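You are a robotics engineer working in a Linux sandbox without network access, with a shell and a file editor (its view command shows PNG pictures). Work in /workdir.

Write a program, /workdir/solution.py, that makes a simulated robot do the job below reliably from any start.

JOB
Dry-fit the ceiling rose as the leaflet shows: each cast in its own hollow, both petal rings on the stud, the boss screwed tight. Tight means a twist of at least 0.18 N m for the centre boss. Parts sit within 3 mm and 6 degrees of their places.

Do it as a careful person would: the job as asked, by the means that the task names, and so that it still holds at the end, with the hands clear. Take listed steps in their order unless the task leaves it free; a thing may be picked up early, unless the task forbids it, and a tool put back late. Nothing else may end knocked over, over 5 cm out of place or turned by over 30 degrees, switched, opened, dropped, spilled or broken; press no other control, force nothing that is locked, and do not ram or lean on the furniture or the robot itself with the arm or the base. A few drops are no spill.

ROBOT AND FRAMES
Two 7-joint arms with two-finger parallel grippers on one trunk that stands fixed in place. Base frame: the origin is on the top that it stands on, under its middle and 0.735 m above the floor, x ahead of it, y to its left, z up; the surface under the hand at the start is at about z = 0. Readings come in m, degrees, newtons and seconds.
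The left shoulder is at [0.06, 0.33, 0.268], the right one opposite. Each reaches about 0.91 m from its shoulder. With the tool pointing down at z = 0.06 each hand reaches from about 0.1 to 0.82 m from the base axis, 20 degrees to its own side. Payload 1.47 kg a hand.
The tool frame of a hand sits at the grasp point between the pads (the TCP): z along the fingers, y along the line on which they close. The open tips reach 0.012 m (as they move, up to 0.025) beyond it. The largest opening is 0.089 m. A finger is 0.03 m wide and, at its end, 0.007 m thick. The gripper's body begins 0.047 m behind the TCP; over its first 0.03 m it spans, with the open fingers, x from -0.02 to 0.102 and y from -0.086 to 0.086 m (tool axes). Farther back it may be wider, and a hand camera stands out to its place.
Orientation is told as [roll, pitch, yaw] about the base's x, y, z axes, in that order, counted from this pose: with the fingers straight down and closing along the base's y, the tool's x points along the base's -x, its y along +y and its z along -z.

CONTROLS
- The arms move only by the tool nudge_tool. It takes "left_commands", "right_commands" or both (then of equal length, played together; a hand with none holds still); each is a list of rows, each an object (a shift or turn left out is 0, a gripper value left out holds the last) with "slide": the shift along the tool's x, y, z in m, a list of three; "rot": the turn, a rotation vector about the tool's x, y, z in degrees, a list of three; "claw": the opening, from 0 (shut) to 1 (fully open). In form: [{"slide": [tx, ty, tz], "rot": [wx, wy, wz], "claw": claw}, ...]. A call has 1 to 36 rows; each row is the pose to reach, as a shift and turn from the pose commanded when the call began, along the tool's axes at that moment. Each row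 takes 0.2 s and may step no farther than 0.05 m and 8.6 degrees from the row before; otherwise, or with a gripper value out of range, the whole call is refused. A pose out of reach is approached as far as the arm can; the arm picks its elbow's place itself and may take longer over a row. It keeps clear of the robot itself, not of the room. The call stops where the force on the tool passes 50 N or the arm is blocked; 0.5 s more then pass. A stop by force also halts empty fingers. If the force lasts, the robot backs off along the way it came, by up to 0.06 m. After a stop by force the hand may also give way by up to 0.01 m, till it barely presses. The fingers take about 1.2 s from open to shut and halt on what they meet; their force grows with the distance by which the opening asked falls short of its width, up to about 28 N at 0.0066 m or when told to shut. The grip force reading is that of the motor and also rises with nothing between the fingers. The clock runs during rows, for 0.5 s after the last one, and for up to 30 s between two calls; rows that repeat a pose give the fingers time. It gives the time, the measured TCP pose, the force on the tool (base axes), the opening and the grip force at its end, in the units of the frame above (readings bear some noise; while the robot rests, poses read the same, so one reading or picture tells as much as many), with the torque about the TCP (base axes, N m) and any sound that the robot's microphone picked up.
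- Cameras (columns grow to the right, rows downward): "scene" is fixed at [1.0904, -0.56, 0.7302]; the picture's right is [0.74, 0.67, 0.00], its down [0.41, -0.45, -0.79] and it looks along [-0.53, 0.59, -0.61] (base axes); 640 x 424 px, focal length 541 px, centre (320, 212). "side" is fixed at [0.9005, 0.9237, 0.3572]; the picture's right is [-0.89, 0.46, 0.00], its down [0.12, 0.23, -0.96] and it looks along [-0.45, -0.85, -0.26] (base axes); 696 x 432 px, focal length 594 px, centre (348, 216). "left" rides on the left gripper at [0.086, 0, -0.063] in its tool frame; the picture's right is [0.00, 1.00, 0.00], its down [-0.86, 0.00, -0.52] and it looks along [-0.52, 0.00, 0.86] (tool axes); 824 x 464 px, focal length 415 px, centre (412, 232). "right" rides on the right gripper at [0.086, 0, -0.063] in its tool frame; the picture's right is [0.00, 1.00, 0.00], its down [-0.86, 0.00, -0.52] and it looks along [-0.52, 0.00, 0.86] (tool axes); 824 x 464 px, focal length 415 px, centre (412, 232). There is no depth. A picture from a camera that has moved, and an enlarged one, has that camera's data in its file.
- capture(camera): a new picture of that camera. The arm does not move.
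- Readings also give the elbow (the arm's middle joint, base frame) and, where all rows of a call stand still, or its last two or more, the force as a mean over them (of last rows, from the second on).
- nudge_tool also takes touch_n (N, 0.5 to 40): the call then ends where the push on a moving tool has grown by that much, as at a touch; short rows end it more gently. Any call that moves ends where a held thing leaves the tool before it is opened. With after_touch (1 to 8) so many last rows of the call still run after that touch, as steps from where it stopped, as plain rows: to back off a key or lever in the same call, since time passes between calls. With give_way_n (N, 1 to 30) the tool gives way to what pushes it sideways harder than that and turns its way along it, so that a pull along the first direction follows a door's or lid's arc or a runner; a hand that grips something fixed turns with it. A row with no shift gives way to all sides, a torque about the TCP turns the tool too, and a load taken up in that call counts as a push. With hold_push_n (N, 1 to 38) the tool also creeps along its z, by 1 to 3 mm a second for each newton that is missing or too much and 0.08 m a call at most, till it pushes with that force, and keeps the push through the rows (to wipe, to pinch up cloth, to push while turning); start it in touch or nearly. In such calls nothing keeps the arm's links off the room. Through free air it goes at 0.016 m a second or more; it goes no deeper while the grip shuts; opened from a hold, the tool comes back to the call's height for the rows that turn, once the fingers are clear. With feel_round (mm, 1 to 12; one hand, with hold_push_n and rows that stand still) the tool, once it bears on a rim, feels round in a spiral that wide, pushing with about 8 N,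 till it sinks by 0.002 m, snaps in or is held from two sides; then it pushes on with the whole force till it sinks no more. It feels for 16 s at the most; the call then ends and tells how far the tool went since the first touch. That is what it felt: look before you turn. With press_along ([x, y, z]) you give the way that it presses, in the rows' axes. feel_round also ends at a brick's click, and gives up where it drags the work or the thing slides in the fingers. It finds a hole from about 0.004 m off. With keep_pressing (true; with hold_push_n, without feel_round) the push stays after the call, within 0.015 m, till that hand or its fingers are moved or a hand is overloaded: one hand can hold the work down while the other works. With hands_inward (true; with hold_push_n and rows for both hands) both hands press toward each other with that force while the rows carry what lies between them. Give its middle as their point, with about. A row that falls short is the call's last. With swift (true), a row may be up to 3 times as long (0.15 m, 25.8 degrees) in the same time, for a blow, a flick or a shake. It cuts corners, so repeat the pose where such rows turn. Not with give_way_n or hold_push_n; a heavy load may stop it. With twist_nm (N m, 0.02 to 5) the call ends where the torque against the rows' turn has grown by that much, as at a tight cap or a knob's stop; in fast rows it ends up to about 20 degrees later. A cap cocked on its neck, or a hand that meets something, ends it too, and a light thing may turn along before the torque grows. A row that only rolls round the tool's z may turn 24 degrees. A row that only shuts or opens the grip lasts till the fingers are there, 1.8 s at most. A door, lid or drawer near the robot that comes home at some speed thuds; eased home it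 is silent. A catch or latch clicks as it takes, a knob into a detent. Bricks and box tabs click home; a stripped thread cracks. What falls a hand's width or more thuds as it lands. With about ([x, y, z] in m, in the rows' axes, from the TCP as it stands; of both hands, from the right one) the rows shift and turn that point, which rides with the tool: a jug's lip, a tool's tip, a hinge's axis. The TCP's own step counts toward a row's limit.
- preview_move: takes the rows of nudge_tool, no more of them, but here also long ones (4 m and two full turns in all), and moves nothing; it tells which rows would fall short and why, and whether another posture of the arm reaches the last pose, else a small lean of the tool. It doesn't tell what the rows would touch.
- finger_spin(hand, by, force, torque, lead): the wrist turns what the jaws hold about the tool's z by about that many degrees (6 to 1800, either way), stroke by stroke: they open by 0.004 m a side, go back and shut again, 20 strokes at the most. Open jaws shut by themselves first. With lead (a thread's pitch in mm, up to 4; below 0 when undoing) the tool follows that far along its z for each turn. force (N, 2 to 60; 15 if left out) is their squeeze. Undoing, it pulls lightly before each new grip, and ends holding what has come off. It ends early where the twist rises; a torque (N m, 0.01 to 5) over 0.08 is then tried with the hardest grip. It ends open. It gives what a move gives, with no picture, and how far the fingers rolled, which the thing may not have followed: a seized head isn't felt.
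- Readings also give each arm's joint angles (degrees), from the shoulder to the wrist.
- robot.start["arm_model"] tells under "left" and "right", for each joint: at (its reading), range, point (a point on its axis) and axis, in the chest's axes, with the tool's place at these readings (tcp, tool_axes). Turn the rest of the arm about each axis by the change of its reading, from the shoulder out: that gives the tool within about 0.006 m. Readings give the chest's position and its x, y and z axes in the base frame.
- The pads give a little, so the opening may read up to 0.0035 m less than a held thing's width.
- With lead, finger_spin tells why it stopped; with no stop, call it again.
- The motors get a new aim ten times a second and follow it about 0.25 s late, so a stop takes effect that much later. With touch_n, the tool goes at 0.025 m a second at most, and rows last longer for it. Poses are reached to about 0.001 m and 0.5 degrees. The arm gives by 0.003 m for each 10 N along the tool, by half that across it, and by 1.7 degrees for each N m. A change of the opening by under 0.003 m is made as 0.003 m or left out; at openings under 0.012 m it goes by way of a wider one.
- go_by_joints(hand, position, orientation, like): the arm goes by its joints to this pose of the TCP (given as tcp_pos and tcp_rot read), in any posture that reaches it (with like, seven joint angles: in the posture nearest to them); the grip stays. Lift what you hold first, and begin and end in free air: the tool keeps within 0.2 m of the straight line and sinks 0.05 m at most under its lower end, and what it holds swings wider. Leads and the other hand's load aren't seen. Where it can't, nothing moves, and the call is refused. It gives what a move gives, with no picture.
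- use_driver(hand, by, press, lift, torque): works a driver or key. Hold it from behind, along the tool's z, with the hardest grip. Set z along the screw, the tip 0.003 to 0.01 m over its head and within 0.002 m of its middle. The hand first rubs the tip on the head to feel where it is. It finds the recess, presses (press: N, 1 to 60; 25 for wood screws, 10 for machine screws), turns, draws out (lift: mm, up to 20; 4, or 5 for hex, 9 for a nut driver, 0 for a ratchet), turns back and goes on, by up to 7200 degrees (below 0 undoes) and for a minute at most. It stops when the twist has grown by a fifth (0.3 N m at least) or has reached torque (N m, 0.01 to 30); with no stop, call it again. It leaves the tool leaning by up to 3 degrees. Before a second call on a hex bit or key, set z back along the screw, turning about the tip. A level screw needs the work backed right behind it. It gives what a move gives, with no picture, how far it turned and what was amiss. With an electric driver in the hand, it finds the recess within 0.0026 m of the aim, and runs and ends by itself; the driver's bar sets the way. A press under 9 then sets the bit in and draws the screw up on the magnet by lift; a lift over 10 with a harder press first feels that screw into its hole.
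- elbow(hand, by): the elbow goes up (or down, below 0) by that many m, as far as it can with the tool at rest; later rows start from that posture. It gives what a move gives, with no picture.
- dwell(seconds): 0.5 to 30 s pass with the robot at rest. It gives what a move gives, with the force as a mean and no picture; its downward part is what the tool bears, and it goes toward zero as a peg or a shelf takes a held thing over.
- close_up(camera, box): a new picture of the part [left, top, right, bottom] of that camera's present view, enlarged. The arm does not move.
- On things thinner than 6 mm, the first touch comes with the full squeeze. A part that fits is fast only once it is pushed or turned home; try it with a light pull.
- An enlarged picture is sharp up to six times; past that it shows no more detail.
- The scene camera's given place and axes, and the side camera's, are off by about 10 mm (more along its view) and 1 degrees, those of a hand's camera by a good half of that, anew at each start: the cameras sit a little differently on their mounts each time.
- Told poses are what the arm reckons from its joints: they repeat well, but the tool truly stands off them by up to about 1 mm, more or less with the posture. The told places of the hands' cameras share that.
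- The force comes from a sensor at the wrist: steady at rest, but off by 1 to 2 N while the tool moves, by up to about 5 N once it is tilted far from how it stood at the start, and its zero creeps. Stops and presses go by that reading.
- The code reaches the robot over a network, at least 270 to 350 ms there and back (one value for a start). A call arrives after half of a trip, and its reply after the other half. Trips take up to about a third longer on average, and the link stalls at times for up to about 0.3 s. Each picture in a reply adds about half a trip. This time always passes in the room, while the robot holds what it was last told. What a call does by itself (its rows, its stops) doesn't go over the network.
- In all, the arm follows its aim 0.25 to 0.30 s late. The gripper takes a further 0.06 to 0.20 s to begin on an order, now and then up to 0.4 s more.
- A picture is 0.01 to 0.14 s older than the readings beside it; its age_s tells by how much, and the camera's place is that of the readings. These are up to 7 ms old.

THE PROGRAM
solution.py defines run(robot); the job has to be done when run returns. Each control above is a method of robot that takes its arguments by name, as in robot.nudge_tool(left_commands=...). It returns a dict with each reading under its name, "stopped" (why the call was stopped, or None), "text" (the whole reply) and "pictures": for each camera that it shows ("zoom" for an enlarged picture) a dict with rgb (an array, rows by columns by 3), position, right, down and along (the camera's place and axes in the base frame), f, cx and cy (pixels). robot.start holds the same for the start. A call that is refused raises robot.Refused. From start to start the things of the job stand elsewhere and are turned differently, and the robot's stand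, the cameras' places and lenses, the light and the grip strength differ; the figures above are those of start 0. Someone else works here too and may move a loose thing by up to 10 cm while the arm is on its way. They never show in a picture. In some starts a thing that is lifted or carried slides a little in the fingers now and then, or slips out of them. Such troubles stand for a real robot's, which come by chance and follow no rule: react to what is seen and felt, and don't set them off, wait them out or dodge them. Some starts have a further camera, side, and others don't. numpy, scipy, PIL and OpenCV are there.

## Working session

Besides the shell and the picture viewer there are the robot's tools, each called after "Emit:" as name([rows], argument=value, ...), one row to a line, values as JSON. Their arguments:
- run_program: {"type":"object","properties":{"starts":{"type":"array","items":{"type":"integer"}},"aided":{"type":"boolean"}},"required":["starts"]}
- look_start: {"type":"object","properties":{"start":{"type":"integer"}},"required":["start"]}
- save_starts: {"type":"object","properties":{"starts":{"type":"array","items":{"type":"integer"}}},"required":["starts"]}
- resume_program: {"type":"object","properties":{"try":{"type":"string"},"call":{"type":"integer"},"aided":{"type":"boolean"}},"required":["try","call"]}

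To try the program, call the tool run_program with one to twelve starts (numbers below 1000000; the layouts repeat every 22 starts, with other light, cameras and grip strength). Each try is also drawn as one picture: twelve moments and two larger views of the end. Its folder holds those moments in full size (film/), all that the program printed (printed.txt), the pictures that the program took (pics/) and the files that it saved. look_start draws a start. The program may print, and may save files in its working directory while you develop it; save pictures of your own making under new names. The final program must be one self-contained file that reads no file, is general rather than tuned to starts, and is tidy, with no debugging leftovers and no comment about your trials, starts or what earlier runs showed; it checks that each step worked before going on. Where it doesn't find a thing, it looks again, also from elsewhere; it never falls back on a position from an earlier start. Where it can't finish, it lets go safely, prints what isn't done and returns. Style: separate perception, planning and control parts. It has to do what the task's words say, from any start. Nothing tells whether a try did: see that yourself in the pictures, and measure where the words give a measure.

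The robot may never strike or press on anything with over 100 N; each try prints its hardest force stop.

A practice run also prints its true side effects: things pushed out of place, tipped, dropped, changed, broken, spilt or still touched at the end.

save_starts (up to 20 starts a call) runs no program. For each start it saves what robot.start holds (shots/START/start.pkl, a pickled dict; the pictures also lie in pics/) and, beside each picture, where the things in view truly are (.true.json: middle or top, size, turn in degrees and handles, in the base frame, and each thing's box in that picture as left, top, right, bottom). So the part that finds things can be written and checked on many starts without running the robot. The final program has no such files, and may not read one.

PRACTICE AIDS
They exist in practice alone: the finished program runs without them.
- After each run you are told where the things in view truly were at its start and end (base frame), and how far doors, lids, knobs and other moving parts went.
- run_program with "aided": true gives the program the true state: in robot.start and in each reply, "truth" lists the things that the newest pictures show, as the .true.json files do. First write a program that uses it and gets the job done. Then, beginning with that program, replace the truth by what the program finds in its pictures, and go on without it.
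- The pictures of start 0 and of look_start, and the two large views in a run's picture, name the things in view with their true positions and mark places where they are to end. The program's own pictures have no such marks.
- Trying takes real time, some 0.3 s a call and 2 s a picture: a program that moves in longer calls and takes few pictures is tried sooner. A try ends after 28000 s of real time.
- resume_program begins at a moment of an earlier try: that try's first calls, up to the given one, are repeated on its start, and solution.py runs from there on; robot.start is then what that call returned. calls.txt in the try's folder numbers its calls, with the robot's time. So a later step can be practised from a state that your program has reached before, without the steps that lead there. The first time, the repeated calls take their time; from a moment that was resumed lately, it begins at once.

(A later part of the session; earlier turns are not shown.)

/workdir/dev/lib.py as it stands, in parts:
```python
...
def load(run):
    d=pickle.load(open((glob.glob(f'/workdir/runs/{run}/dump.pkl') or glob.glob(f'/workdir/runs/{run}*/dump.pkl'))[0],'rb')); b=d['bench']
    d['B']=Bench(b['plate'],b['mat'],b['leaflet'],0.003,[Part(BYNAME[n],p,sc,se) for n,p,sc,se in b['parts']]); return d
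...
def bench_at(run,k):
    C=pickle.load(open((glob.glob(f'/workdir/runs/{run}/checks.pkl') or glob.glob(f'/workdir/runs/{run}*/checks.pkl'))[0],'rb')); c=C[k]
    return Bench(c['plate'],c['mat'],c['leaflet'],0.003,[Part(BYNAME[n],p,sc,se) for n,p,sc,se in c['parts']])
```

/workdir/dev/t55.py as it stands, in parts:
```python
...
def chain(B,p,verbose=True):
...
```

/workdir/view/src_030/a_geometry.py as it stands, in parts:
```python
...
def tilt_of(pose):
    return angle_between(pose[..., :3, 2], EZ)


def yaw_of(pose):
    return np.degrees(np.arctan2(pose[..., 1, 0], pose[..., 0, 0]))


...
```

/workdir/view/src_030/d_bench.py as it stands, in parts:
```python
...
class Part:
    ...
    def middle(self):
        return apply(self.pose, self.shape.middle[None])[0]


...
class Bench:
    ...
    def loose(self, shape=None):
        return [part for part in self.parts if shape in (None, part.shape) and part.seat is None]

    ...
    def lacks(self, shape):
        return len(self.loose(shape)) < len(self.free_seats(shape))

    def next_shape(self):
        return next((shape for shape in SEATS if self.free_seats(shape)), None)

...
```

```bash
cd /workdir && cat src/k_job.py
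```

```text
# ======================================================================================
# The job
# ======================================================================================

TIGHT = 0.26  # N m, with a margin over the 0.18 that the boss needs
STROKE = 150
STUD_SEARCH = at_height(np.vstack([(0, 0), circle(1.6 * MM, 6), circle(3.1 * MM, 11)]), 0)


@dataclass
class Load:
    """A part in a hand, with its pose in the tool's frame."""
    hand: str
    part: Part
    width: float


class Job:
    def __init__(self, robot):
        self.hands = Hands(robot)
        self.bench = None
        self.active = None
        self.load = None
        self.failed_grips = []
        self.searches = 0
        self.surveyed = self.tight = self.inspected = False

    def reach(self, hand):
        """What the arm can do once the other one, if it is at work, has made way."""
        other = other_hand(hand)
        other_joints = self.hands.joints(other)
        if self.active == other:
            other_joints = Reach(self.bench, other, other_joints, self.hands.joints(hand)).parked()
        return Reach(self.bench, hand, self.hands.joints(hand), other_joints)

    def go(self, hand, goal):
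        """Bring an arm to a posture through free air."""
        if self.active == other_hand(hand):
            self.go(self.active, self.reach(self.active).parked())
        self.active, barred = hand, []
        for _ in range(4):
            path = Router(self.reach(hand), self.hands.opening(hand), self.load and self.load.part).route(goal, barred)
            if path is None:
                break
            for joints in path:
                start = self.hands.joints(hand)
                try:
                    stop = self.hands.go(hand, joints)
                except Hitch:
                    barred.append((start, joints))
                    break
                self.check_load()
                if stop:
                    raise Hitch(f"the {hand} arm was stopped: {stop}")
            else:
                return
        raise Hitch(f"the {hand} arm found no way")

    def look_from(self, hand, postures):
        """A view from the first of these postures that the arm gets to, or None."""
        for joints in postures[:3]:
            try:
                self.go(hand, joints)
                return self.hands.look(hand)
            except Hitch:
                continue
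        return None

    def views_from(self, postures, count):
        """So many views, each from the best of the postures after the views before it; by either hand."""
        views = []
        for hand in (self.active, other_hand(self.active)):
            while len(views) < count and (view := self.look_from(hand, postures(self.reach(hand), views))):
                views.append(view)
        return views

    def calibrate(self, hand):
        """Learn the hand camera's true mount, and the plate's place, from views of the plate."""
        tried, sights = [], []
        while len(sights) < 4 and len(tried) < 8:
            view = self.look_from(hand, plate_views(self.reach(hand), tried))
            if view is None:
                break
            tried.append(view)
            fit = find_plate(view, self.bench.plate, 0.06)
            if fit is not None:
                sights.append((view, fit))
        if len(sights) < 3:
            raise Hitch(f"the {hand} camera did not get to see the plate")
        self.hands.mount_error[hand], self.bench.plate = calibrate_camera(sights)
        for view in tried:
            view.pose = view.told @ self.hands.mount_error[hand]
        return tried

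    def first_look(self):
        """The bench roughly, and the view, from the first camera that shows the plate."""
        for camera in ("scene", "scene", "side", *HANDS):
            with contextlib.suppress(Hitch):
                view = self.hands.look(camera)
                if bench := first_impression(view):
                    return bench, view
        raise Hitch("the plate is not to be seen")

    def get_bearings(self):
        """Find the fixtures, calibrate both hands' cameras and list the parts."""
        bench, overview = self.first_look()
        self.bench, rough_plate = bench, bench.plate
        first = min(HANDS, key=lambda hand: np.linalg.norm(self.hands.tool(hand)[:2, 3] - bench.plate[:2, 3]))
        views = self.calibrate(first)
        correction = bench.plate @ inverse(rough_plate)
        overview.pose, bench.leaflet = correction @ overview.pose, correction @ bench.leaflet
        bench.mat, bench.doubt = find_mat(views, bench.plate), 0.02
        facing = self.look_from(first, leaflet_views(self.reach(first)))
        bench.leaflet = find_leaflet([*views, facing or overview], bench.mat)
        bench.doubt = 0.003
        self.survey(0.06, views + self.calibrate(other_hand(first)))
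        self.surveyed = True

    def survey(self, border, views=()):
        """Look over the mat and a border round it, and list the loose parts anew.
        While some are missing, look closer at the white spots that remain."""
        bench, views = self.bench, list(views)
        reaches = [self.reach(self.active), self.reach(other_hand(self.active))]
        for hand, joints in plan_survey(reaches, survey_points(bench, border), [view.pose for view in views]):
            views += filter(None, [self.look_from(hand, [joints])])
        bench.mat = find_mat(views, bench.plate)
        bench.parts = [part for part in bench.parts if bench.over_plate(part.middle)]
        spots = [spot for spot in notice_parts(bench, views) if not bench.over_plate(spot.place)]
        for _ in range(5):
            left_over = unexplained(bench, spots)
            log('SURVEY', len(bench.trusted()), len(bench.parts), [(spot.place[:2].round(2).tolist(), round(float(spot.sharpness), 2)) for spot in left_over[:3]])
            if not left_over or len(bench.trusted()) == PART_COUNT:
                break
            place = left_over[0].place
            self.look_round(place)
            spots = [spot for spot in spots if np.linalg.norm(spot.place - place) > 0.03]

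    def inspect_plate(self):
        review_plate(self.bench, self.views_from(plate_views, 3), self.tight)

    def look_round(self, place):
        """Look at a place from several sides, and list the parts there anew."""
        bench = self.bench
        self.hands.set_opening(self.active, FULL_OPENING)
        if bench.over_plate(place):
            self.inspect_plate()
        else:
            views = self.views_from(lambda reach, earlier: spot_views(reach, place, earlier), 2)
            bench.parts = [part for part in bench.parts
                           if part.seat is not None or np.linalg.norm(part.middle - place) > 0.03]
            notice_parts(bench, views)

    def search(self, shape):
        """Look again for a kind of part that is missing or seems out of reach, each time more widely."""
        self.searches += 1
        log('SEARCH', shape.name, self.searches)
        if self.searches % 2:
            for part in self.bench.loose(shape):
                if part.score < 0.6 or not self.bench.lacks(shape):
                    self.look_round(part.middle)
            self.inspect_plate()
        else:
            self.survey(min(0.04 * self.searches, 0.24))

    def choose(self, shape, view):
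        """A part of this kind, and how to pick it and where to take it; first of all one in the view."""
        bench = self.bench
        parts = sorted(bench.loose(shape), key=lambda part: (
            part.sighting is not view, not bench.over_plate(part.middle), -part.score * odds_of(part.pose) ** 3))
        parts = parts[:len(bench.free_seats(shape))]
        transfers = Transfers(bench, [self.reach(hand) for hand in HANDS], self.failed_grips)
        for planner, part in itertools.product((transfers.to_seat, transfers.to_mat), parts):
            if plan := planner(part):
                return part, *plan
        return None

    def line_up(self, shape):
        """Bring a hand over a part, till the plan from a close look at it begins where the hand is.
        Return that plan, or None if a part is missing or out of reach."""
        hands, bench, view = self.hands, self.bench, None
        for _ in range(8):
            if bench.lacks(shape) or not (plan := self.choose(shape, view)):
                break
            part, pick, drop = plan
            log('PLAN', shape.name, part.middle, 'tilt %.0f sc %.2f' % (tilt_of(part.pose), part.score), pick.hand, 'tilts %.0f %.0f' % (tool_tilt(pick.tool(part)), tool_tilt(drop.pose @ pick.grip)), 'seat', drop.seat, 'open %.3f' % pick.opening)
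            hands.set_opening(pick.hand, pick.opening)
            if part.sighting is view and close_poses(backed(pick.tool(part), APPROACH), hands.tool(pick.hand), 0.012, 9):
                return part, pick, drop
            self.go(pick.hand, pick.joints)
            view = hands.look(pick.hand)
            seen = refit(bench, part, [view])
            log('SEEN', seen.middle - part.middle, 'tilt %.1f sc %.2f' % (tilt_of(seen.pose), seen.score)); mark(view, seen)
            bench.parts = bench.others(part) + [seen] * bool(seen.score > 0.5)
            notice_parts(bench, [view])
            if not any(other.sighting is view for other in bench.loose(shape)):
                self.look_round(part.middle)
        return None

    def pick_up(self, part, pick):
        """Take the part and raise it."""
        hands, hand, tool = self.hands, pick.hand, pick.tool(part)
        self.failed_grips.append(tool)
        start = backed(tool, APPROACH)
        stop = hands.move(hand, [start, tool], touch_n=5)
        expected = Part(part.shape, inverse(hands.tool(hand)) @ part.pose)
        seen = None if stop else sight_held(expected, hands.look(hand), (2, 2, 0.3, 1, 1, 4))
        if seen: log('BETWEEN', tw(expected.pose, seen.pose), 'sc %.2f' % seen.score, 'arrival', hands.tool(hand)[:3, 3] - tool[:3, 3]); mark(None, Part(part.shape, hands.tool(hand) @ seen.pose))
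        if stop or seen.score < 0.45 or np.linalg.norm(seen.middle - expected.middle) > 3.5 * MM:
            hands.move(hand, [start])
            raise Hitch(f"the {part.shape.name} was not between the fingers", part.middle)
        hands.shut(hand)
        if not hands.holds(hand, pick.width):
            hands.set_opening(hand, pick.opening)
            hands.move(hand, [start])
            raise Hitch(f"the fingers missed the {part.shape.name}", part.middle)
        self.bench.parts.remove(part)
        self.failed_grips.pop()
        # The closing fingers centre the part and square it.
        held = Part(part.shape, inverse(pick.grip))
        offset = apply(inverse(hands.tool(hand)) @ tool, held.middle[None])[0] - held.middle
        self.load = Load(hand, Part(part.shape, shifted(held.pose, offset * (1, 0, 1))), pick.width)
        stop = hands.shift(hand, LIFT * EZ, touch_n=15)
        self.check_load()
        if stop:
            hands.move(hand, [tool])
            self.let_go()
            raise Hitch(f"the {part.shape.name} would not come up", part.middle)

    def check_load(self):
        load = self.load
        if load and not self.hands.holds(load.hand, load.width):
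            self.load = None
            raise Hitch(f"the {load.part.shape.name} slipped out of the fingers", self.hands.tool(load.hand)[:3, 3])

    def let_go(self):
        load, self.load = self.load, None
        self.hands.set_opening(load.hand, load.width + RELEASE_SPARE)
        self.hands.move(load.hand, [backed(self.hands.aim(load.hand), APPROACH)])

    def put_on_mat(self, drop):
        hands, hand, held = self.hands, self.load.hand, self.load.part
        self.go(hand, drop.joints)
        goal = drop.pose @ inverse(held.pose)
        hands.move(hand, [shifted(goal, 12 * MM * EZ)], touch_n=4) or hands.move(hand, [goal], MM, touch_n=4)
        self.let_go()
        self.look_round(apply(drop.pose, held.shape.middle[None])[0])

    def aim(self, drop):
        """The tool's pose that seats its load, from a look at both load and plate."""
        hands, load, bench = self.hands, self.load, self.bench
        view = hands.look(load.hand)
        held = sight_held(load.part, view)
        plate = sight_plate(bench, view, [Part(held.shape, view.tool @ held.pose)])
        log('HOVER plate', None if plate is None else tw(bench.plate, plate), 'held', tw(load.part.pose, held.pose), '%.2f' % held.score); mark(view, Part(held.shape, view.tool @ held.pose), plate)
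        if plate is None:
            raise Hitch("the plate is not where it was", bench.plate[:3, 3])
        if held.score < 0.4:
            raise Hitch(f"the {held.shape.name} has slid in the fingers")
        goal = plate @ inverse(bench.plate) @ drop.pose @ inverse(held.pose)
        drop.pose = levelled(plate, PLATE_TOP) @ inverse(bench.plate) @ drop.pose
        bench.move_plate(plate)
        return goal

    def lower_into_seat(self, drop):
        """Bring the load down into its hollow or onto the stud, if need be by feel."""
        hands, hand, shape = self.hands, self.load.hand, self.load.part.shape
        self.go(hand, drop.joints)
        goal, entry = self.aim(drop), entry_depth(shape)
        goal = INJECT(goal)

        def short():
            self.check_load()
            return hands.tool(hand)[2, 3] - goal[2, 3]

        for offset in STUD_SEARCH if on_stud(shape) else STUD_SEARCH[:1]:
            raised = shifted(hands.aim(hand), max(0, entry + 3 * MM - short()) * EZ)
            hands.move(hand, [raised, shifted(goal, offset + (entry + 3 * MM) * EZ)])
            hands.move(hand, [shifted(goal, offset - 3 * MM * EZ)], max(MM, entry / 25), touch_n=7 if on_stud(shape) else 4)
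            log('DOWN short %.1f' % (short() * 1000), 'lateral', (hands.tool(hand)[:3, 3] - goal[:3, 3]) @ goal[:3, :2] * 1000)
            if short() < entry - 2.5 * MM:
                break
        for radius in (0.8 * MM, 1.5 * MM, 2.2 * MM):
            if 2 * MM < short() < entry + 2.5 * MM:
                hands.rub_round(hand, radius)
                log('FELT short %.1f' % (short() * 1000), 'lateral', (hands.tool(hand)[:3, 3] - goal[:3, 3]) @ goal[:3, :2] * 1000)
        if short() > 3.5 * MM:
            raise Hitch(f"the {shape.name} would not go home")

    def seen_home(self, part):
        """Whether the hand's camera, over a part that it has just left, shows it in its seat."""
        views = tied_to_plate(self.bench, [self.hands.look(self.active)], [part])
        return bool(views) and sits_home(self.bench, part, views, in_shade=True)

    def put_in_seat(self, drop):
        shape = self.load.part.shape
        self.lower_into_seat(drop)
        self.let_go()
        part = Part(shape, drop.pose, seat=drop.seat)
        if not self.seen_home(part):
            raise Hitch(f"the {shape.name} is not seen in its seat", part.middle)
        self.bench.parts.append(part)

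    def tighten(self):
        """Screw the boss down in strokes that keep the wrist near the middle of its range."""
        hands, bench = self.hands, self.bench
        boss = next(part for part in bench.seated() if part.shape is BOSS)
        postures = {hand: screwing_posture(self.reach(hand), boss.pose) for hand in (self.active, other_hand(self.active))}
        hand = max(postures, key=lambda hand: postures[hand][1])
        self.go(hand, postures[hand][0])
        hands.set_opening(hand, 2 * BOSS.high[0] + 16 * MM)
        plate = sight_plate(bench, hands.look(hand))
        if plate is None:
            raise Hitch("the plate is not where it was", bench.plate[:3, 3])
        offset = (plate @ inverse(bench.plate) @ boss.pose)[:3, 3] - boss.pose[:3, 3]
        bench.move_plate(plate)

        def round_boss():
            return shifted(screwing_pose(boss.pose, yaw_of(hands.aim(hand)) + 180), offset[2] * EZ)

        stop = hands.move(hand, [backed(round_boss(), APPROACH), round_boss()], touch_n=5)
        lowest = bench.seat_pose(BOSS, 0)[2, 3] - THREAD_TURNS * THREAD_PITCH
        for _ in range(2 * THREAD_TURNS * 360 // STROKE):
            if stop:
                break
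            hands.wind_back(hand, STROKE / 2)
            hands.move(hand, [round_boss()])
            degrees, stop = hands.spin(hand, STROKE, TIGHT)
            boss.pose[2, 3] = max(boss.pose[2, 3] - degrees / 360 * THREAD_PITCH, lowest)
            log('SPIN', degrees, stop)
        hands.move(hand, [backed(hands.aim(hand), APPROACH)])
        if not stop or "torque" not in stop:
            raise Hitch("the boss would not get tight", boss.middle)
        boss.pose[2, 3] = lowest
        if not self.seen_home(boss):
            raise Hitch("the boss is not seen down on the rings", boss.middle)
        self.tight = True

    def transfer(self, part, pick, drop):
        self.pick_up(part, pick)
        if drop.seat is None:
            self.put_on_mat(drop)
        else:
            self.put_in_seat(drop)

    def put_aside(self):
        """Raise the load and set it down on a free place of the mat."""
        hands, hand, held = self.hands, self.load.hand, self.load.part
        hands.shift(hand, max(0, 0.075 - hands.tool(hand)[2, 3]) * EZ)
        grip = Grips(inverse(held.pose)[None], np.array([self.load.width]), np.zeros(1))
        part = Part(held.shape, hands.tool(hand) @ held.pose)
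        for way in (UPRIGHT, AS_IT_LIES):
            for _, drop, _ in Transfers(self.bench, []).rests(self.reach(hand), part, grip, self.bench.parts, way):
                return self.put_on_mat(drop)
        raise Hitch(f"no place to put the {held.shape.name} down")

    def recover(self, hitch):
        self.check_load()
        if self.load:
            self.put_aside()
        if hitch.place is not None:
            self.look_round(hitch.place * (1, 1, 0) + 0.02 * EZ)

    def take_step(self):
        """Do the next thing that is to be done."""
        if not self.surveyed:
            self.get_bearings()
        elif shape := self.bench.next_shape():
            if plan := self.line_up(shape):
                self.transfer(*plan)
            else:
                self.search(shape)
        elif not self.tight:
            self.tighten()
        else:
            self.inspect_plate()
            self.inspected = self.bench.next_shape() is None

    def left_to_do(self):
        if not self.surveyed:
            return ["the plate and the parts were not found"]
        undone = [f"{len(seats)} x {shape.name} not in place" for shape in SEATS if (seats := self.bench.free_seats(shape))]
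        undone += ["the boss is not tight"] * (not self.tight)
        return undone or ["the last look at the rose"] * (not self.inspected)

    def assemble(self):
        """Work through the steps, for as long as they get on."""
        hitch, most_seated, tries = None, 0, 0
        while self.left_to_do() and tries < 16:
            try:
                if hitch:
                    self.recover(hitch)
                hitch = None
                if self.surveyed: checkpoint(self)
                self.take_step()
            except (Hitch, ValueError, cv2.error) as trouble:  # the last two where a fit has nothing to work on
                print(f"Hitch: {trouble}")
                log('HITCH', repr(trouble))
                hitch = trouble if isinstance(trouble, Hitch) else Hitch(trouble)
            tries += 1
            if self.surveyed and len(self.bench.seated()) > most_seated:
                most_seated, tries, self.searches = len(self.bench.seated()), 0, 0

    def finish(self):
        """Let go of any load where it is borne, and take the hands clear."""
        with contextlib.suppress(Hitch):
            self.check_load()
            if self.load:
                self.put_aside()
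        with contextlib.suppress(Hitch):
            if self.load:
                self.hands.shift(self.load.hand, -self.hands.tool(self.load.hand)[2, 3] * EZ, touch_n=4)
                self.let_go()
            if self.active:
                self.go(self.active, self.reach(self.active).parked())


def run(robot):
    job = Job(robot)
    job.assemble()
    job.finish()
    undone = job.left_to_do()
    print("Not done: " + "; ".join(undone) if undone else "Done: the rose is fitted and the boss is tight.")
```

```bash
cd /workdir && grep -n "CHECK 24[0-9]" runs/031_start28/log.txt | head -3; cat > dev/t60.py <<'E'
exec(open('/workdir/dev/t55.py').read().split("if __name__")[0])
for k in (239,244):
    B=bench_at('031_start28',k); 
    for p in B.loose(B.next_shape()): print(k,p.shape.name,p.middle,round(tilt_of(p.pose)),p.score)
    p=max(B.loose(B.next_shape()),key=lambda p:p.score); print(chain(B,p))
    print([(q.shape.name,q.middle.round(3).tolist(),round(q.score,2)) for q in B.parts if np.linalg.norm(q.middle-p.middle)<0.15])
E
python dev/t60.py; grep -h "PLAN slim" runs/029_start6/log.txt runs/027_start6/log.txt | cut -c1-200
```

```text
239 slim leaf [ 0.1155 -0.039   0.012 ] 79 0.6625682121812866
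['l w23 sk0 t0/0 ->None lean 79 3s', 'l w52 sk0 t7/45 ->None lean 30 1s', 'r w21 sk0 t0/0 ->3 lean 0 0s']
[('small petal ring', [0.23, -0.038, 0.016], np.float64(0.52)), ('slim leaf', [0.116, -0.039, 0.012], np.float64(0.66))]
[ 201] PLAN slim leaf [0.3409 0.2369 0.0192] tilt 0 sc 0.83 right tilts 0 0 seat 0 open 0.037
[ 203] PLAN slim leaf [0.3402 0.2364 0.0192] tilt 0 sc 0.93 right tilts 0 0 seat 0 open 0.037
[ 228] PLAN slim leaf [0.2827 0.0715 0.0192] tilt 0 sc 0.81 right tilts 0 0 seat 1 open 0.037
[ 231] PLAN slim leaf [0.2824 0.0716 0.0192] tilt 0 sc 0.88 right tilts 0 0 seat 1 open 0.037
[ 245] PLAN slim leaf [0.3535 0.1421 0.0192] tilt 0 sc 0.81 right tilts 0 0 seat 2 open 0.037
[ 248] PLAN slim leaf [0.3533 0.1424 0.0192] tilt 0 sc 0.82 right tilts 0 0 seat 2 open 0.037
[ 268] PLAN slim leaf [ 0.118  -0.0396  0.0106] tilt 87 sc 0.65 left tilts 48 45 seat None open 0.068
[ 272] PLAN slim leaf [ 0.1165 -0.0399  0.011 ] tilt 85 sc 0.84 left tilts 50 45 seat None open 0.068
[ 287] PLAN slim leaf [ 0.3293 -0.0554  0.0196] tilt 89 sc 0.66 left tilts 6 60 seat None open 0.068
[ 291] PLAN slim leaf [ 0.3289 -0.0555  0.0191] tilt 92 sc 0.70 left tilts 3 60 seat None open 0.068
[ 312] PLAN slim leaf [ 0.3382 -0.0465  0.0192] tilt 0 sc 0.87 right tilts 0 0 seat 3 open 0.037
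[ 317] PLAN slim leaf [ 0.3386 -0.0463  0.0192] tilt 0 sc 0.89 right tilts 0 0 seat 3 open 0.037Traceback (most recent call last):
  File "/workdir/dev/t60.py", line 3, in <module>
    B=bench_at('031_start28',k);
  File "<string>", line 55, in bench_at
KeyError: 244
```

```bash
cd /workdir && cat src/g_paths.py
```

```text
# ======================================================================================
# Planning: clearance, paths and places to look from
# ======================================================================================

HAND_BOXES = np.array([[(-0.030, -0.052, -0.150), (0.030, 0.052, -0.045)],    # body
                       [(0.072, -0.018, -0.092), (0.109, 0.018, -0.051)],     # camera
                       [(0.030, -0.010, -0.150), (0.090, 0.010, -0.090)],     # its stick
                       [(-0.057, -0.020, -0.117), (-0.030, 0.020, -0.073)]])  # plug
HAND_BALLS = np.array([(0, 0.025, -0.12, 0.045), (0, -0.025, -0.12, 0.045), (0, 0.05, -0.06, 0.04),
                       (0, -0.05, -0.06, 0.04), (0, 0.035, 0, 0.03), (0, -0.035, 0, 0.03),
                       (0.092, 0, -0.072, 0.025), (0.06, 0, -0.12, 0.025), (-0.03, 0, -0.095, 0.03)])
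TRUNK_BALLS = np.array([(*centre, radius) for start, end, radius in (
    ((0, 0, 0.02), (0, 0, 0.08), 0.05), ((0.03, 0, 0.09), (-0.06, 0, 0.09), 0.035),
    ((-0.04, 0, 0.1), (-0.14, 0, 0.7), 0.025),
    ((0.06, 0.33, 0.02), (0.06, 0.33, 0.2), 0.065), ((0.06, -0.33, 0.02), (0.06, -0.33, 0.2), 0.065),
) for centre in rod_points(start, end, 0.05)])
ROOM = (-0.67, -0.72, -1), (1, 0.95, 2)  # in the mat's frame; walls may stand beyond the table's back and ends
STUD_POINTS = np.vstack([at_height(circle(3 * MM, 4), z) for z in np.linspace(0, STUD_HEIGHT, 7)])


def other_hand(hand):
    return HANDS[1 - HANDS.index(hand)]


def hand_boxes(opening):
    return np.vstack([finger_boxes(opening), HAND_BOXES])


def leaflet_distance(bench, points):
    """From the board, and from the stand behind it."""
    local = apply(inverse(bench.leaflet), points)
    length, half = LEAFLET_SIZE[0] / 2, LEAFLET_SIZE[1] / 2
    board = box_distance(apply(inverse(LEAFLET_ON_FOOT), local), (-length, -half, -0.006), (length, half, 0))
    return np.minimum(board, box_distance(local, (-0.17, -half, 0), (-0.06, half, 0.1)))


def ball_gap(centres, radii, others):
    """The least gap between each of a stack of ball sets and a set of other balls."""
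    squared = np.sum(centres ** 2, -1)[..., None] + np.sum(others[:, :3] ** 2, 1) - 2 * centres @ others[:, :3].T
    return (np.sqrt(squared.clip(0)) - others[:, 3] - radii[:, None]).min((-1, -2))


def body_balls(hand, joints):
    """Centres and radii of the balls that cover an arm and its hand."""
    centres = np.concatenate([arm_balls(hand, joints), apply(tool_pose(hand, joints), HAND_BALLS[:, :3])], -2)
    return centres, np.r_[ARM_BALLS[:, 3], HAND_BALLS[:, 3]]


def clutter(bench, parts):
    """Points on the stud and on these parts."""
    return np.vstack([apply(bench.plate, STUD_POINTS)] + [apply(part.pose, part.shape.shell) for part in parts])


def box_gap(tools, boxes, points, limit):
    """For each tool pose, the least distance of points from its boxes, up to a limit."""
    gaps = np.full(len(tools), limit)
    if len(points):
        low, high = boxes[:, 0].min(0) - limit, boxes[:, 1].max(0) + limit
        for batch in np.array_split(np.arange(len(tools)), 1 + len(tools) * len(points) // 400000):
            local = apply(inverse(tools[batch]), points)
            rows, columns = np.nonzero(np.all((local > low) & (local < high), -1))
            near = box_distance(local[rows, columns][:, None], boxes[:, 0], boxes[:, 1]).min(1, initial=limit)
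            np.minimum.at(gaps, batch[rows], near)
    return gaps


def ground_gap(bench, tools, points):
    """For each tool pose, the least height over the ground of points that ride with the tool."""
    places = apply(tools, points)
    return (places[..., 2] - bench.ground(places, 3 * MM)).min(-1)


def hand_gaps(bench, tools, opening, parts, limit=0.02):
    """For each tool pose, the hand's gaps to the ground, and to the parts and the leaflet."""
    boxes = hand_boxes(opening)
    corners = np.vstack([box_corners(*box) for box in boxes])
    rim = apply(bench.leaflet @ LEAFLET_ON_FOOT, LEAFLET.points)
    from_leaflet = np.minimum(leaflet_distance(bench, apply(tools, corners)).min(1),
                              box_gap(tools, boxes, rim, limit + bench.doubt)) - bench.doubt
    from_parts = box_gap(tools, boxes, clutter(bench, parts), limit)
    return ground_gap(bench, tools, corners), np.minimum(from_parts, from_leaflet)


def travel(start, end):
    """About how long a move between postures takes, in degrees of the slowest joint."""
    return (np.abs(end - start) * [1, 1, 1, 1, 0.6, 0.6, 0.4]).max(-1)


class Reach:
    """Where one arm can go from its present joints while the other one stands still."""

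    def __init__(self, bench, hand, joints, other_joints):
        self.bench, self.hand, self.joints = bench, hand, joints
        self.other = np.c_[body_balls(other_hand(hand), other_joints)]
        self.margin = 4 * MM + bench.doubt
        self.turning_range = self._turning_range()

    def _turning_range(self):
        """How far the first joint turns either way before the shoulder's hub meets the leaflet."""
        angles = np.arange(-168.0, 169, 2)
        hub = (ARM_BALLS[:, 4] == 1) & (ARM_BALLS[:, 2] < 0)
        centres = arm_balls(self.hand, np.outer(angles, np.eye(7)[0]))[:, hub]
        gaps = (leaflet_distance(self.bench, centres) - ARM_BALLS[hub, 3]).min(1)
        stretch = np.cumsum(gaps < 2 * MM)
        clear = np.flatnonzero(gaps >= 2 * MM)
        own = angles[stretch == stretch[clear[np.abs(angles[clear] - self.joints[0]).argmin()]]]
        return own[0], own[-1]

    def arm_room(self, joints):
        """For a stack of postures, the room left over from the margins that the arm keeps."""
        centres, radii = body_balls(self.hand, joints)
        link = np.r_[ARM_BALLS[:, 4], [6] * len(HAND_BALLS)]
        arm, upper, outer, wrist = (link > 0) & (link < 6), link == 1, link >= 3, link >= 5
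        # With the upper arm upright the robot holds its first joint only loosely.
        sway = 2 + 14 * np.exp(-np.abs(joints[:, 1]) / 7)
        swayed = [(centres[:, upper] - shoulder(self.hand)) @ turn(EZ, way * sway) + shoulder(self.hand) for way in (-1, 1)]
        leaflet = leaflet_distance(self.bench, np.hstack([centres[:, arm], *swayed]))
        itself = np.linalg.norm(centres[:, wrist, None] - centres[:, None, link <= 1], axis=-1)
        return np.min([
            (leaflet - np.r_[radii[arm], radii[upper], radii[upper]]).min(1) - self.margin,
            (centres[:, arm, 2] - radii[arm] - self.bench.ground(centres[:, arm], 0.05)).min(1) - 0.042,
            (-box_distance(apply(inverse(self.bench.mat), centres), *ROOM) - radii).min(1),
            ball_gap(centres[:, outer], radii[outer], TRUNK_BALLS) - 0.01,
            ball_gap(centres, radii, self.other) - 0.04,
            (itself - radii[wrist, None] - radii[link <= 1]).min((1, 2)) - 0.02], 0)

    def postures(self, tools, swivels=(0, -15, -30, -45, 20, -60, 45, -75, 75)):
        """For a stack of tool poses, the joints with the least swivel that leave room,
        and for which of the poses there are any."""
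        joints, found = np.zeros((len(tools), 7)), np.zeros(len(tools), bool)
        todo = np.arange(len(tools))
        for swivel in swivels:
            if not len(todo):
                break
            solution, solved = solve_joints(self.hand, tools[todo], swivel)
            clear = solved & (solution[:, 0] > self.turning_range[0]) & (solution[:, 0] < self.turning_range[1])
            if clear.any():
                clear[clear] = self.arm_room(solution[clear]) >= 0
            joints[todo[clear]], found[todo[clear]] = solution[clear], True
            todo = todo[~clear & (solved | (swivel != 0))]
        return joints, found

    def parked(self):
        """A posture high up at the arm's own side."""
        headings = SIDE[self.hand] * np.array([-25, -15, -40, -5, 10])
        places = shoulder(self.hand) + at_height(arc(0.33, headings), 0.17)
        joints, found = self.postures(make_pose(places, turn(EZ, headings + 180) @ TOOL_DOWN))
        return joints[found][0] if found.any() else self.joints

    def viewpoints(self, targets, distances, leans):
        """Postures, and camera poses, from which the hand's camera looks at one of the targets.
        A lean is the camera's from the vertical; at 31 degrees the fingers point straight down."""
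        choices = itertools.product(targets, distances, leans, range(0, 360, 20))
        target, distance, lean, yaw = map(np.array, zip(*choices))
        axes = turn(EZ, yaw) @ turn(EY, 31.17 - lean) @ TOOL_DOWN @ CAMERA_IN_TOOL[:3, :3]
        cameras = make_pose(target - distance[:, None] * axes[:, :, 2], axes)
        tools = cameras @ inverse(CAMERA_IN_TOOL)
        joints, found = self.postures(tools, (0, -30, -60, 30))
        if found.any():
            found[found] = np.min(hand_gaps(self.bench, tools[found], FULL_OPENING, self.bench.parts, 0.04), 0) > 0.03
        return joints[found], cameras[found]


class Router:
    """Finds an arm's way through free air, as postures to pass straight between."""

    def __init__(self, reach, opening, load=None):
        """A load is a part whose pose is given in the tool's frame."""
        self.reach, self.hand, self.opening, self.load = reach, reach.hand, opening, load

    def room(self, joints):
        """Room to spare for the arm, for the hand and for its load, in each posture."""
        bench, tools = self.reach.bench, tool_pose(self.hand, joints)
        margin = 0.012 if self.load else 0.025
        rooms = [self.reach.arm_room(joints),
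                 np.min(hand_gaps(bench, tools, self.opening, bench.parts, 0.03), 0) - margin]
        if self.load:
            shell = apply(self.load.pose, self.load.shape.shell)
            box = np.array([[self.load.shape.low, self.load.shape.high]])
            rooms.append(np.min([ground_gap(bench, tools, shell),
                                 box_gap(tools @ self.load.pose, box, clutter(bench, bench.parts), 0.03),
                                 leaflet_distance(bench, apply(tools, shell)).min(1) - bench.doubt], 0) - margin)
        return np.stack(rooms, 1)

    def passable(self, start, end):
        """Whether a straight move in the joints is clear, and of a kind that the robot accepts."""
        joints = np.linspace(start, end, 4 + int(np.abs(end - start) @ [0.6, 0.6, 0.3, 0.4, 0.2, 0.3, 0.15]))
        places = tool_pose(self.hand, joints)[:, :3, 3]
        if places[:, 2].min() < places[[0, -1], 2].min() - 0.04:
            return False
        if np.linalg.norm(places - np.linspace(places[0], places[-1], len(places)), axis=1).max() > 0.17:
            return False
        room = self.room(joints)
        return np.all(room >= np.minimum(room[[0, -1]].min(0), 0) - 1.5 * MM)

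    def waypoints(self, start, goal, wide):
        """Postures between and above the two ends; for a wide search also scattered ones."""
        shares = np.linspace(0, 1, 5)
        between = start + (goal - start) * shares[:, None]
        tools = tool_pose(self.hand, between)
        tools[:, 2, 3] = np.interp(shares, [0, 1], tools[[0, -1], 2, 3])
        points = []
        for rise, inward in itertools.product((0, 0.015, 0.035, 0.07, 0.14, 0.24, 0.34), (0, 0.07)[:1 + bool(self.load)]):
            shift = rise * EZ - inward * self.reach.bench.mat[:3, 0]
            joints, solved = solve_joints(self.hand, shifted(tools, shift), near=between)
            points += [joints[solved], between[~solved] + np.array([0, -1, 0, 0.3, 0, 0.5, 0]) * 130 * rise]
        points = np.vstack(points)
        if wide:
            scatter = np.random.default_rng(0).normal(size=(8, *points.shape)) * [15, 10, 15, 15, 15, 15, 50]
            points = np.vstack([points, *(points + scatter)])
        points = points[np.all((points > JOINT_LOW) & (points < JOINT_HIGH), 1)]
        return points[self.room(points).min(1) >= 0] if len(points) else points

    def route(self, goal, barred=()):
        """The postures on the way to the goal, or None. A load is kept low and off the table's front edge,
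        so that it can't fall far. Barred are pairs of postures between which the robot would not go."""
        start = self.reach.joints
        for wide in (False, True):
            nodes = np.vstack([start, goal, self.waypoints(start, goal, wide)])
            forward, _, heights = (inverse(self.reach.bench.mat) @ tool_pose(self.hand, nodes))[:, :3, 3].T
            risks = 8 * heights + 40 * (forward - 0.6 * MAT_SIZE[0] / 2).clip(0) if self.load else 0.3 * heights
            costs = (20 + travel(nodes[:, None], nodes)) * (1 + np.add.outer(risks, risks))
            for ends in barred:
                costs[np.ix_(*(np.abs(nodes - end).max(1) < 8 for end in ends))] = 0
            cleared = set()
            for _ in range(400):
                before = dijkstra(costs, indices=0, return_predecessors=True)[1]
                if before[1] < 0:
                    break
                path = [1]
                while path[0]:
                    path.insert(0, before[path[0]])
                for leg in zip(path, path[1:]):
                    if leg not in cleared and not self.passable(*nodes[list(leg)]):
                        costs[leg] = 0
                        break
                    cleared.add(leg)
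                else:
                    return nodes[path[1:]]
        return None


def in_sight(bench, cameras, points):
    """For each pose of a hand's camera, which points it shows well with the fingers open."""
    local = apply(inverse(cameras), points)
    across, down = np.abs(local[..., 0]) / local[..., 2], local[..., 1] / local[..., 2]
    seen = (local[..., 2] > 0) & (across < 0.88) & (np.abs(down) < 0.48) & ((down < 0.12) | (across < 0.33))
    to_eye = cameras[:, None, :3, 3] - points
    seen &= (angle_between(to_eye, EZ) < 48) & (np.linalg.norm(to_eye, axis=-1) < 0.52)
    for share in np.linspace(0.1, 0.9, 9):
        seen &= leaflet_distance(bench, points + share * to_eye) > 0.02
    return seen


def plate_views(reach, earlier):
    """Postures that show the whole plate; first those turned farthest from the earlier views."""
    joints, cameras = reach.viewpoints([reach.bench.plate[:3, 3]], [0.34], [-10, 10, 31])
    merit = -0.1 * travel(reach.joints, joints) - 0.2 * np.abs(joints[:, 2])
    if earlier and len(joints):
        turns = [np.linalg.norm(rotation_vector(cameras[:, :3, :3] @ view.told[:3, :3].T), axis=1) for view in earlier]
        merit += np.degrees(np.min(turns, 0)).clip(0, 95)
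    return joints[np.argsort(-merit)]


def leaflet_views(reach):
    """Postures from which the camera faces the leaflet, the squarest first."""
    board = reach.bench.leaflet @ LEAFLET_ON_FOOT
    joints, cameras = reach.viewpoints([board[:3, 3] + 0.03 * EZ], [0.40, 0.46], [31, 45])
    return joints[np.argsort(angle_between(-cameras[:, :3, 2], board[:3, 2]) + 0.1 * travel(reach.joints, joints))]


def spot_views(reach, place, earlier):
    """Postures that show a place from near, first those that add most to the earlier views."""
    joints, cameras = reach.viewpoints([place], [0.26, 0.33], [-20, 0, 15, 31])
    to_eye = cameras[:, :3, 3] - place
    merit = -0.1 * travel(reach.joints, joints) - 0.2 * np.abs(joints[:, 2]) - 100 * np.linalg.norm(to_eye, axis=1)
    for view in earlier:
        merit += angle_between(to_eye, view.eye - place).clip(0, 40)
    order = np.argsort(-merit)
    return joints[order[in_sight(reach.bench, cameras[order], place[None])[:, 0]]]


def survey_points(bench, border):
    """Where loose parts may lie: on the mat and within a border round it, as far as the table goes."""
    x, y = (np.linspace(-half, half, int(half / 0.02)) for half in MAT_SIZE / 2 + border)
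    points = apply(bench.mat, np.array(list(itertools.product(x[x < MAT_SIZE[0] / 2 + 0.065], y, [0.01]))))
    return points[leaflet_distance(bench, points) > 0.03]


def plan_survey(reaches, points, cameras_so_far=()):
    """Hands and postures that show each point from two places, besides the cameras so far."""
    targets = points[::max(1, len(points) // 30)]
    options = [reach.viewpoints(targets, [0.33], [-20, 0, 20]) for reach in reaches]
    hands = [reach.hand for reach, (joints, _) in zip(reaches, options) for _ in joints]
    joints, cameras = (np.vstack(column) for column in zip(*options))
    cameras = np.vstack([cameras, np.reshape(cameras_so_far, (-1, 4, 4))])
    seen, to_eye = in_sight(reaches[0].bench, cameras, points), unit(cameras[:, None, :3, 3] - points)
    worth = seen * to_eye[..., 2] ** 2
    wanted, chosen = np.full(len(points), 2.0), []

    def take(k):
        wanted[seen[k]] -= 1
        worth[:, seen[k]] *= angle_between(to_eye[:, seen[k]], to_eye[k, seen[k]]) > 18

    for k in range(len(joints), len(cameras)):
        take(k)
    while len(joints) and len(chosen) < 12:
        gains = (worth[:len(joints)] @ wanted.clip(0)) * (1 - np.abs(joints) @ [0, 0, 0.002, 0, 0, 0, 0.0007])
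        if gains.max() < 0.4 + 0.006 * len(points):
            break
        chosen.append(gains.argmax())
        take(chosen[-1])
    order = [reach.hand for reach in reaches]
    return sorted(((hands[k], joints[k]) for k in chosen), key=lambda look: (order.index(look[0]), look[1][6]))
```

```bash
cd /workdir && python - <<'E'
exec(open('/workdir/dev/t55.py').read().split("if __name__")[0])
C=pickle.load(open('/workdir/runs/031_start28/checks.pkl','rb')); ks=[k for k in C if 230<k<420]; print(ks)
for k in ks:
    B=bench_at('031_start28',k); 
    L=B.loose(B.next_shape())
    for p in L: print(k,p.shape.name,p.middle,round(tilt_of(p.pose)),round(p.score,2), yaw_of(p.pose), B.lacks(p.shape))
    if L:
        p=max(L,key=lambda p:p.score); print(chain(B,p))
    print([(q.shape.name,q.middle.round(3).tolist(),round(q.score,2)) for q in B.parts if np.linalg.norm(q.middle-[.116,-.039,0])<0.17])
E
awk '/^\[ 46[0-9]\]|^\[ 47[0-9]\]|^\[ 86[0-9]\]|^\[ 87[0-2]\]/' runs/031_start28/log.txt | cut -c1-160 | tail -30
```

```text
[239, 273, 283, 310, 323, 355, 365, 398, 416]
239 slim leaf [ 0.1155 -0.039   0.012 ] 79 0.66 125.64991829939841 False
['l w23 sk0 t0/0 ->None lean 79 3s', 'l w52 sk0 t7/45 ->None lean 30 1s', 'r w21 sk0 t0/0 ->3 lean 0 0s']
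[('small petal ring', [0.23, -0.038, 0.016], np.float64(0.52)), ('boss', [0.241, -0.134, 0.024], np.float64(0.68)), ('slim leaf', [0.116, -0.039, 0.012], np.float64(0.66))]
273 slim leaf [ 0.1165 -0.0385  0.0106] 90 0.54 125.99178679931057 False
['NONE 0s']
[('boss', [0.241, -0.134, 0.024], np.float64(0.67)), ('small petal ring', [0.23, -0.037, 0.016], np.float64(0.51)), ('slim leaf', [0.117, -0.039, 0.011], np.float64(0.54))]
283 slim leaf [ 0.116  -0.038   0.0109] 85 0.59 126.10887794217193 False
283 slim leaf [ 0.0392 -0.2736  0.0102] 0 0.45 -156.52200196183423 False
283 slim leaf [0.4547 0.3717 0.0102] 0 0.41 22.196389980282834 False
['NONE 1s']
[('boss', [0.241, -0.134, 0.024], np.float64(0.67)), ('small petal ring', [0.23, -0.037, 0.016], np.float64(0.51)), ('slim leaf', [0.116, -0.038, 0.011], np.float64(0.59))]
310 slim leaf [ 0.1165 -0.0377  0.0111] 85 0.61 -53.52526922025209 False
['NONE 1s']
[('boss', [0.242, -0.134, 0.024], np.float64(0.69)), ('small petal ring', [0.229, -0.037, 0.016], np.float64(0.54)), ('slim leaf', [0.116, -0.038, 0.011], np.float64(0.61))]
323 slim leaf [ 0.1165 -0.0388  0.011 ] 85 0.57 126.4619304960104 False
['NONE 1s']
[('boss', [0.242, -0.134, 0.024], np.float64(0.69)), ('small petal ring', [0.229, -0.037, 0.016], np.float64(0.54)), ('slim leaf', [0.116, -0.039, 0.011], np.float64(0.57))]
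355 slim leaf [ 0.1163 -0.039   0.0111] 87 0.62 125.10100257146955 False
['NONE 0s']
[('boss', [0.241, -0.134, 0.024], np.float64(0.67)), ('small petal ring', [0.23, -0.038, 0.016], np.float64(0.54)), ('broad leaf', [0.003, 0.044, 0.037], np.float64(0.57)), ('slim leaf', [0.116, -0.039, 0.011], np.float64(0.62))]
365 slim leaf [ 0.1159 -0.0379  0.0109] 85 0.61 125.86868629511774 False
365 slim leaf [ 0.0409 -0.2728  0.0102] 0 0.45 -158.04841841730186 False
365 slim leaf [0.456  0.3704 0.0102] 0 0.46 14.376278000870096 False
['NONE 1s']
[('boss', [0.241, -0.134, 0.024], np.float64(0.67)), ('small petal ring', [0.23, -0.038, 0.016], np.float64(0.54)), ('broad leaf', [0.003, 0.044, 0.037], np.float64(0.57)), ('slim leaf', [0.116, -0.038, 0.011], np.float64(0.61))]
398 slim leaf [ 0.1162 -0.039   0.0116] 81 0.5 125.0209093410507 False
['l w23 sk0 t0/0 ->None lean 81 3s', 'l w52 sk0 t8/45 ->None lean 30 1s', 'r w21 sk0 t0/0 ->3 lean 0 0s']
[('slim leaf', [0.116, -0.039, 0.012], np.float64(0.5)), ('small petal ring', [0.23, -0.038, 0.016], np.float64(0.54)), ('broad leaf', [0.003, 0.044, 0.037], np.float64(0.56)), ('boss', [0.241, -0.134, 0.024], np.float64(0.65))]
416 slim leaf [ 0.1165 -0.039   0.011 ] 85 0.54 126.37521785406294 False
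['NONE 1s']
[('small petal ring', [0.23, -0.038, 0.016], np.float64(0.54)), ('broad leaf', [0.003, 0.044, 0.037], np.float64(0.56)), ('boss', [0.241, -0.134, 0.024], np.float64(0.65)), ('slim leaf', [0.116, -0.039, 0.011], np.float64(0.54))]
[ 460] CHECK 239
[ 462] PLAN slim leaf [ 0.1155 -0.039   0.012 ] tilt 79 sc 0.66 left tilts 0 0 seat None open 0.039
[ 464]    #240 nudge l 5.9s [-24, -25, -1, 106, 0, 98, 1] [0.359, 0.4693, 0.4379] op 0.0389 0.1 F [-0.6, -0.1, 0.1] {'left_commands': (1, 0, np.float64(0.438084
[ 465]    #241 go_by r 2.3s [-24, -24, -1, 106, 0, 99, 0] [0.3592, -0.4692, 0.4385] op 0.0888 0.0 F [-0.2, 0.9, 0.1] dq [ 1. -0. -1.] err [0.1 0.3 0.5] 
[ 466]    #242 go_by l 2.6s [52, -10, 2, 135, 0, 56, 20] [0.2942, 0.0036, 0.1895] op 0.0389 0.0 F [-0.5, -0.5, 0.2] dq [-2.  0.  2.] err [-0.4  0.2  0.2] 
[ 466]    #243 go_by l 1.6s [77, -5, 4, 145, 0, 40, 26] [0.1225, -0.0473, 0.106] op 0.0389 0.1 F [-0.7, -0.3, 0.1] dq [-4. -0.  4.] err [ 0.1  0.3 -0.3] 
[ 467]    #244 view 75 left
[ 467] SEEN [ 0.0011 -0.     -0.0012] tilt 87.1 sc 0.59
[ 468] SEARCH slim leaf 2
[ 471]    #245 go_by l 5.2s [67, 3, -4, 111, 11, 60, -62] [0.2607, -0.1456, 0.2505] op 0.0389 0.1 F [-0.9, -0.3, -0.4] dq [ 4.  0. -4.] err [ 0.5  0.  -0.1] 
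[ 471]    #246 view 76 left
[ 473]    #247 go_by l 4.6s [78, -28, -1, 145, -36, 60, 94] [0.2407, 0.011, 0.2511] op 0.0389 0.1 F [-0.7, 0.0, -0.2] dq [ 1. -0. -1.] err [0.  0.1 0.5] 
[ 474]    #248 view 77 left
[ 475]    #249 go_by l 3.6s [-24, -24, -1, 106, 0, 99, 0] [0.3588, 0.4703, 0.4388] op 0.0389 0.0 F [-0.5, 0.1, 0.2] dq [ 1. -0. -1.] err [-0.3  0.8  0.8] 
[ 477]    #250 go_by r 4.0s [38, -33, 0, 144, 18, 94, -145] [0.1693, -0.1421, 0.2508] op 0.0888 0.0 F [-0.1, 0.8, 0.0] dq [ 0.  0. -0.] err [-0.4  0.5  0.2] 
[ 477]    #251 view 78 right
[ 478]    #252 go_by r 2.9s [59, 8, 5, 105, 11, 65, -80] [0.2516, 0.1587, 0.2509] op 0.0888 0.0 F [-0.3, 0.7, -0.1] dq [-5.  0.  5.] err [0.  0.4 0.3] 
[ 479]    #253 view 79 right
[ 860] PLAN slim leaf [ 0.1162 -0.039   0.0116] tilt 81 sc 0.50 left tilts 0 0 seat None open 0.039
[ 866]    #399 nudge l 22.3s [-24, -24, -1, 106, 0, 99, 0] [0.3593, 0.4698, 0.4378] op 0.0389 0.1 F [0.2, -1.0, 0.6] {'left_commands': (1, 0, np.float64(0.43505
[ 868]    #400 go_by r 2.8s [-24, -24, -1, 105, 0, 99, 0] [0.3588, -0.4697, 0.4385] op 0.0888 0.0 F [0.2, 1.4, -0.6] dq [ 1.  0. -1.] err [-0.3 -0.2  0.5] 
[ 869]    #401 go_by l 2.8s [52, -10, 2, 135, 0, 56, 20] [0.2947, 0.0038, 0.1885] op 0.0389 0.0 F [0.1, -1.1, 0.2] dq [-2.  0.  2.] err [-0.6 -0.1 -0.3] 
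[ 870]    #402 go_by l 1.5s [77, -5, 4, 145, 0, 40, 26] [0.1231, -0.0475, 0.1054] op 0.0389 0.0 F [0.3, -0.7, 0.2] dq [-4.  0.  4.] err [ 0.1  0.1 -0.5] 
[ 870]    #403 view 146 left
[ 870] SEEN [ 0.0002 -0.0007 -0.0003] tilt 83.1 sc 0.55
[ 872] SEARCH slim leaf 9
```

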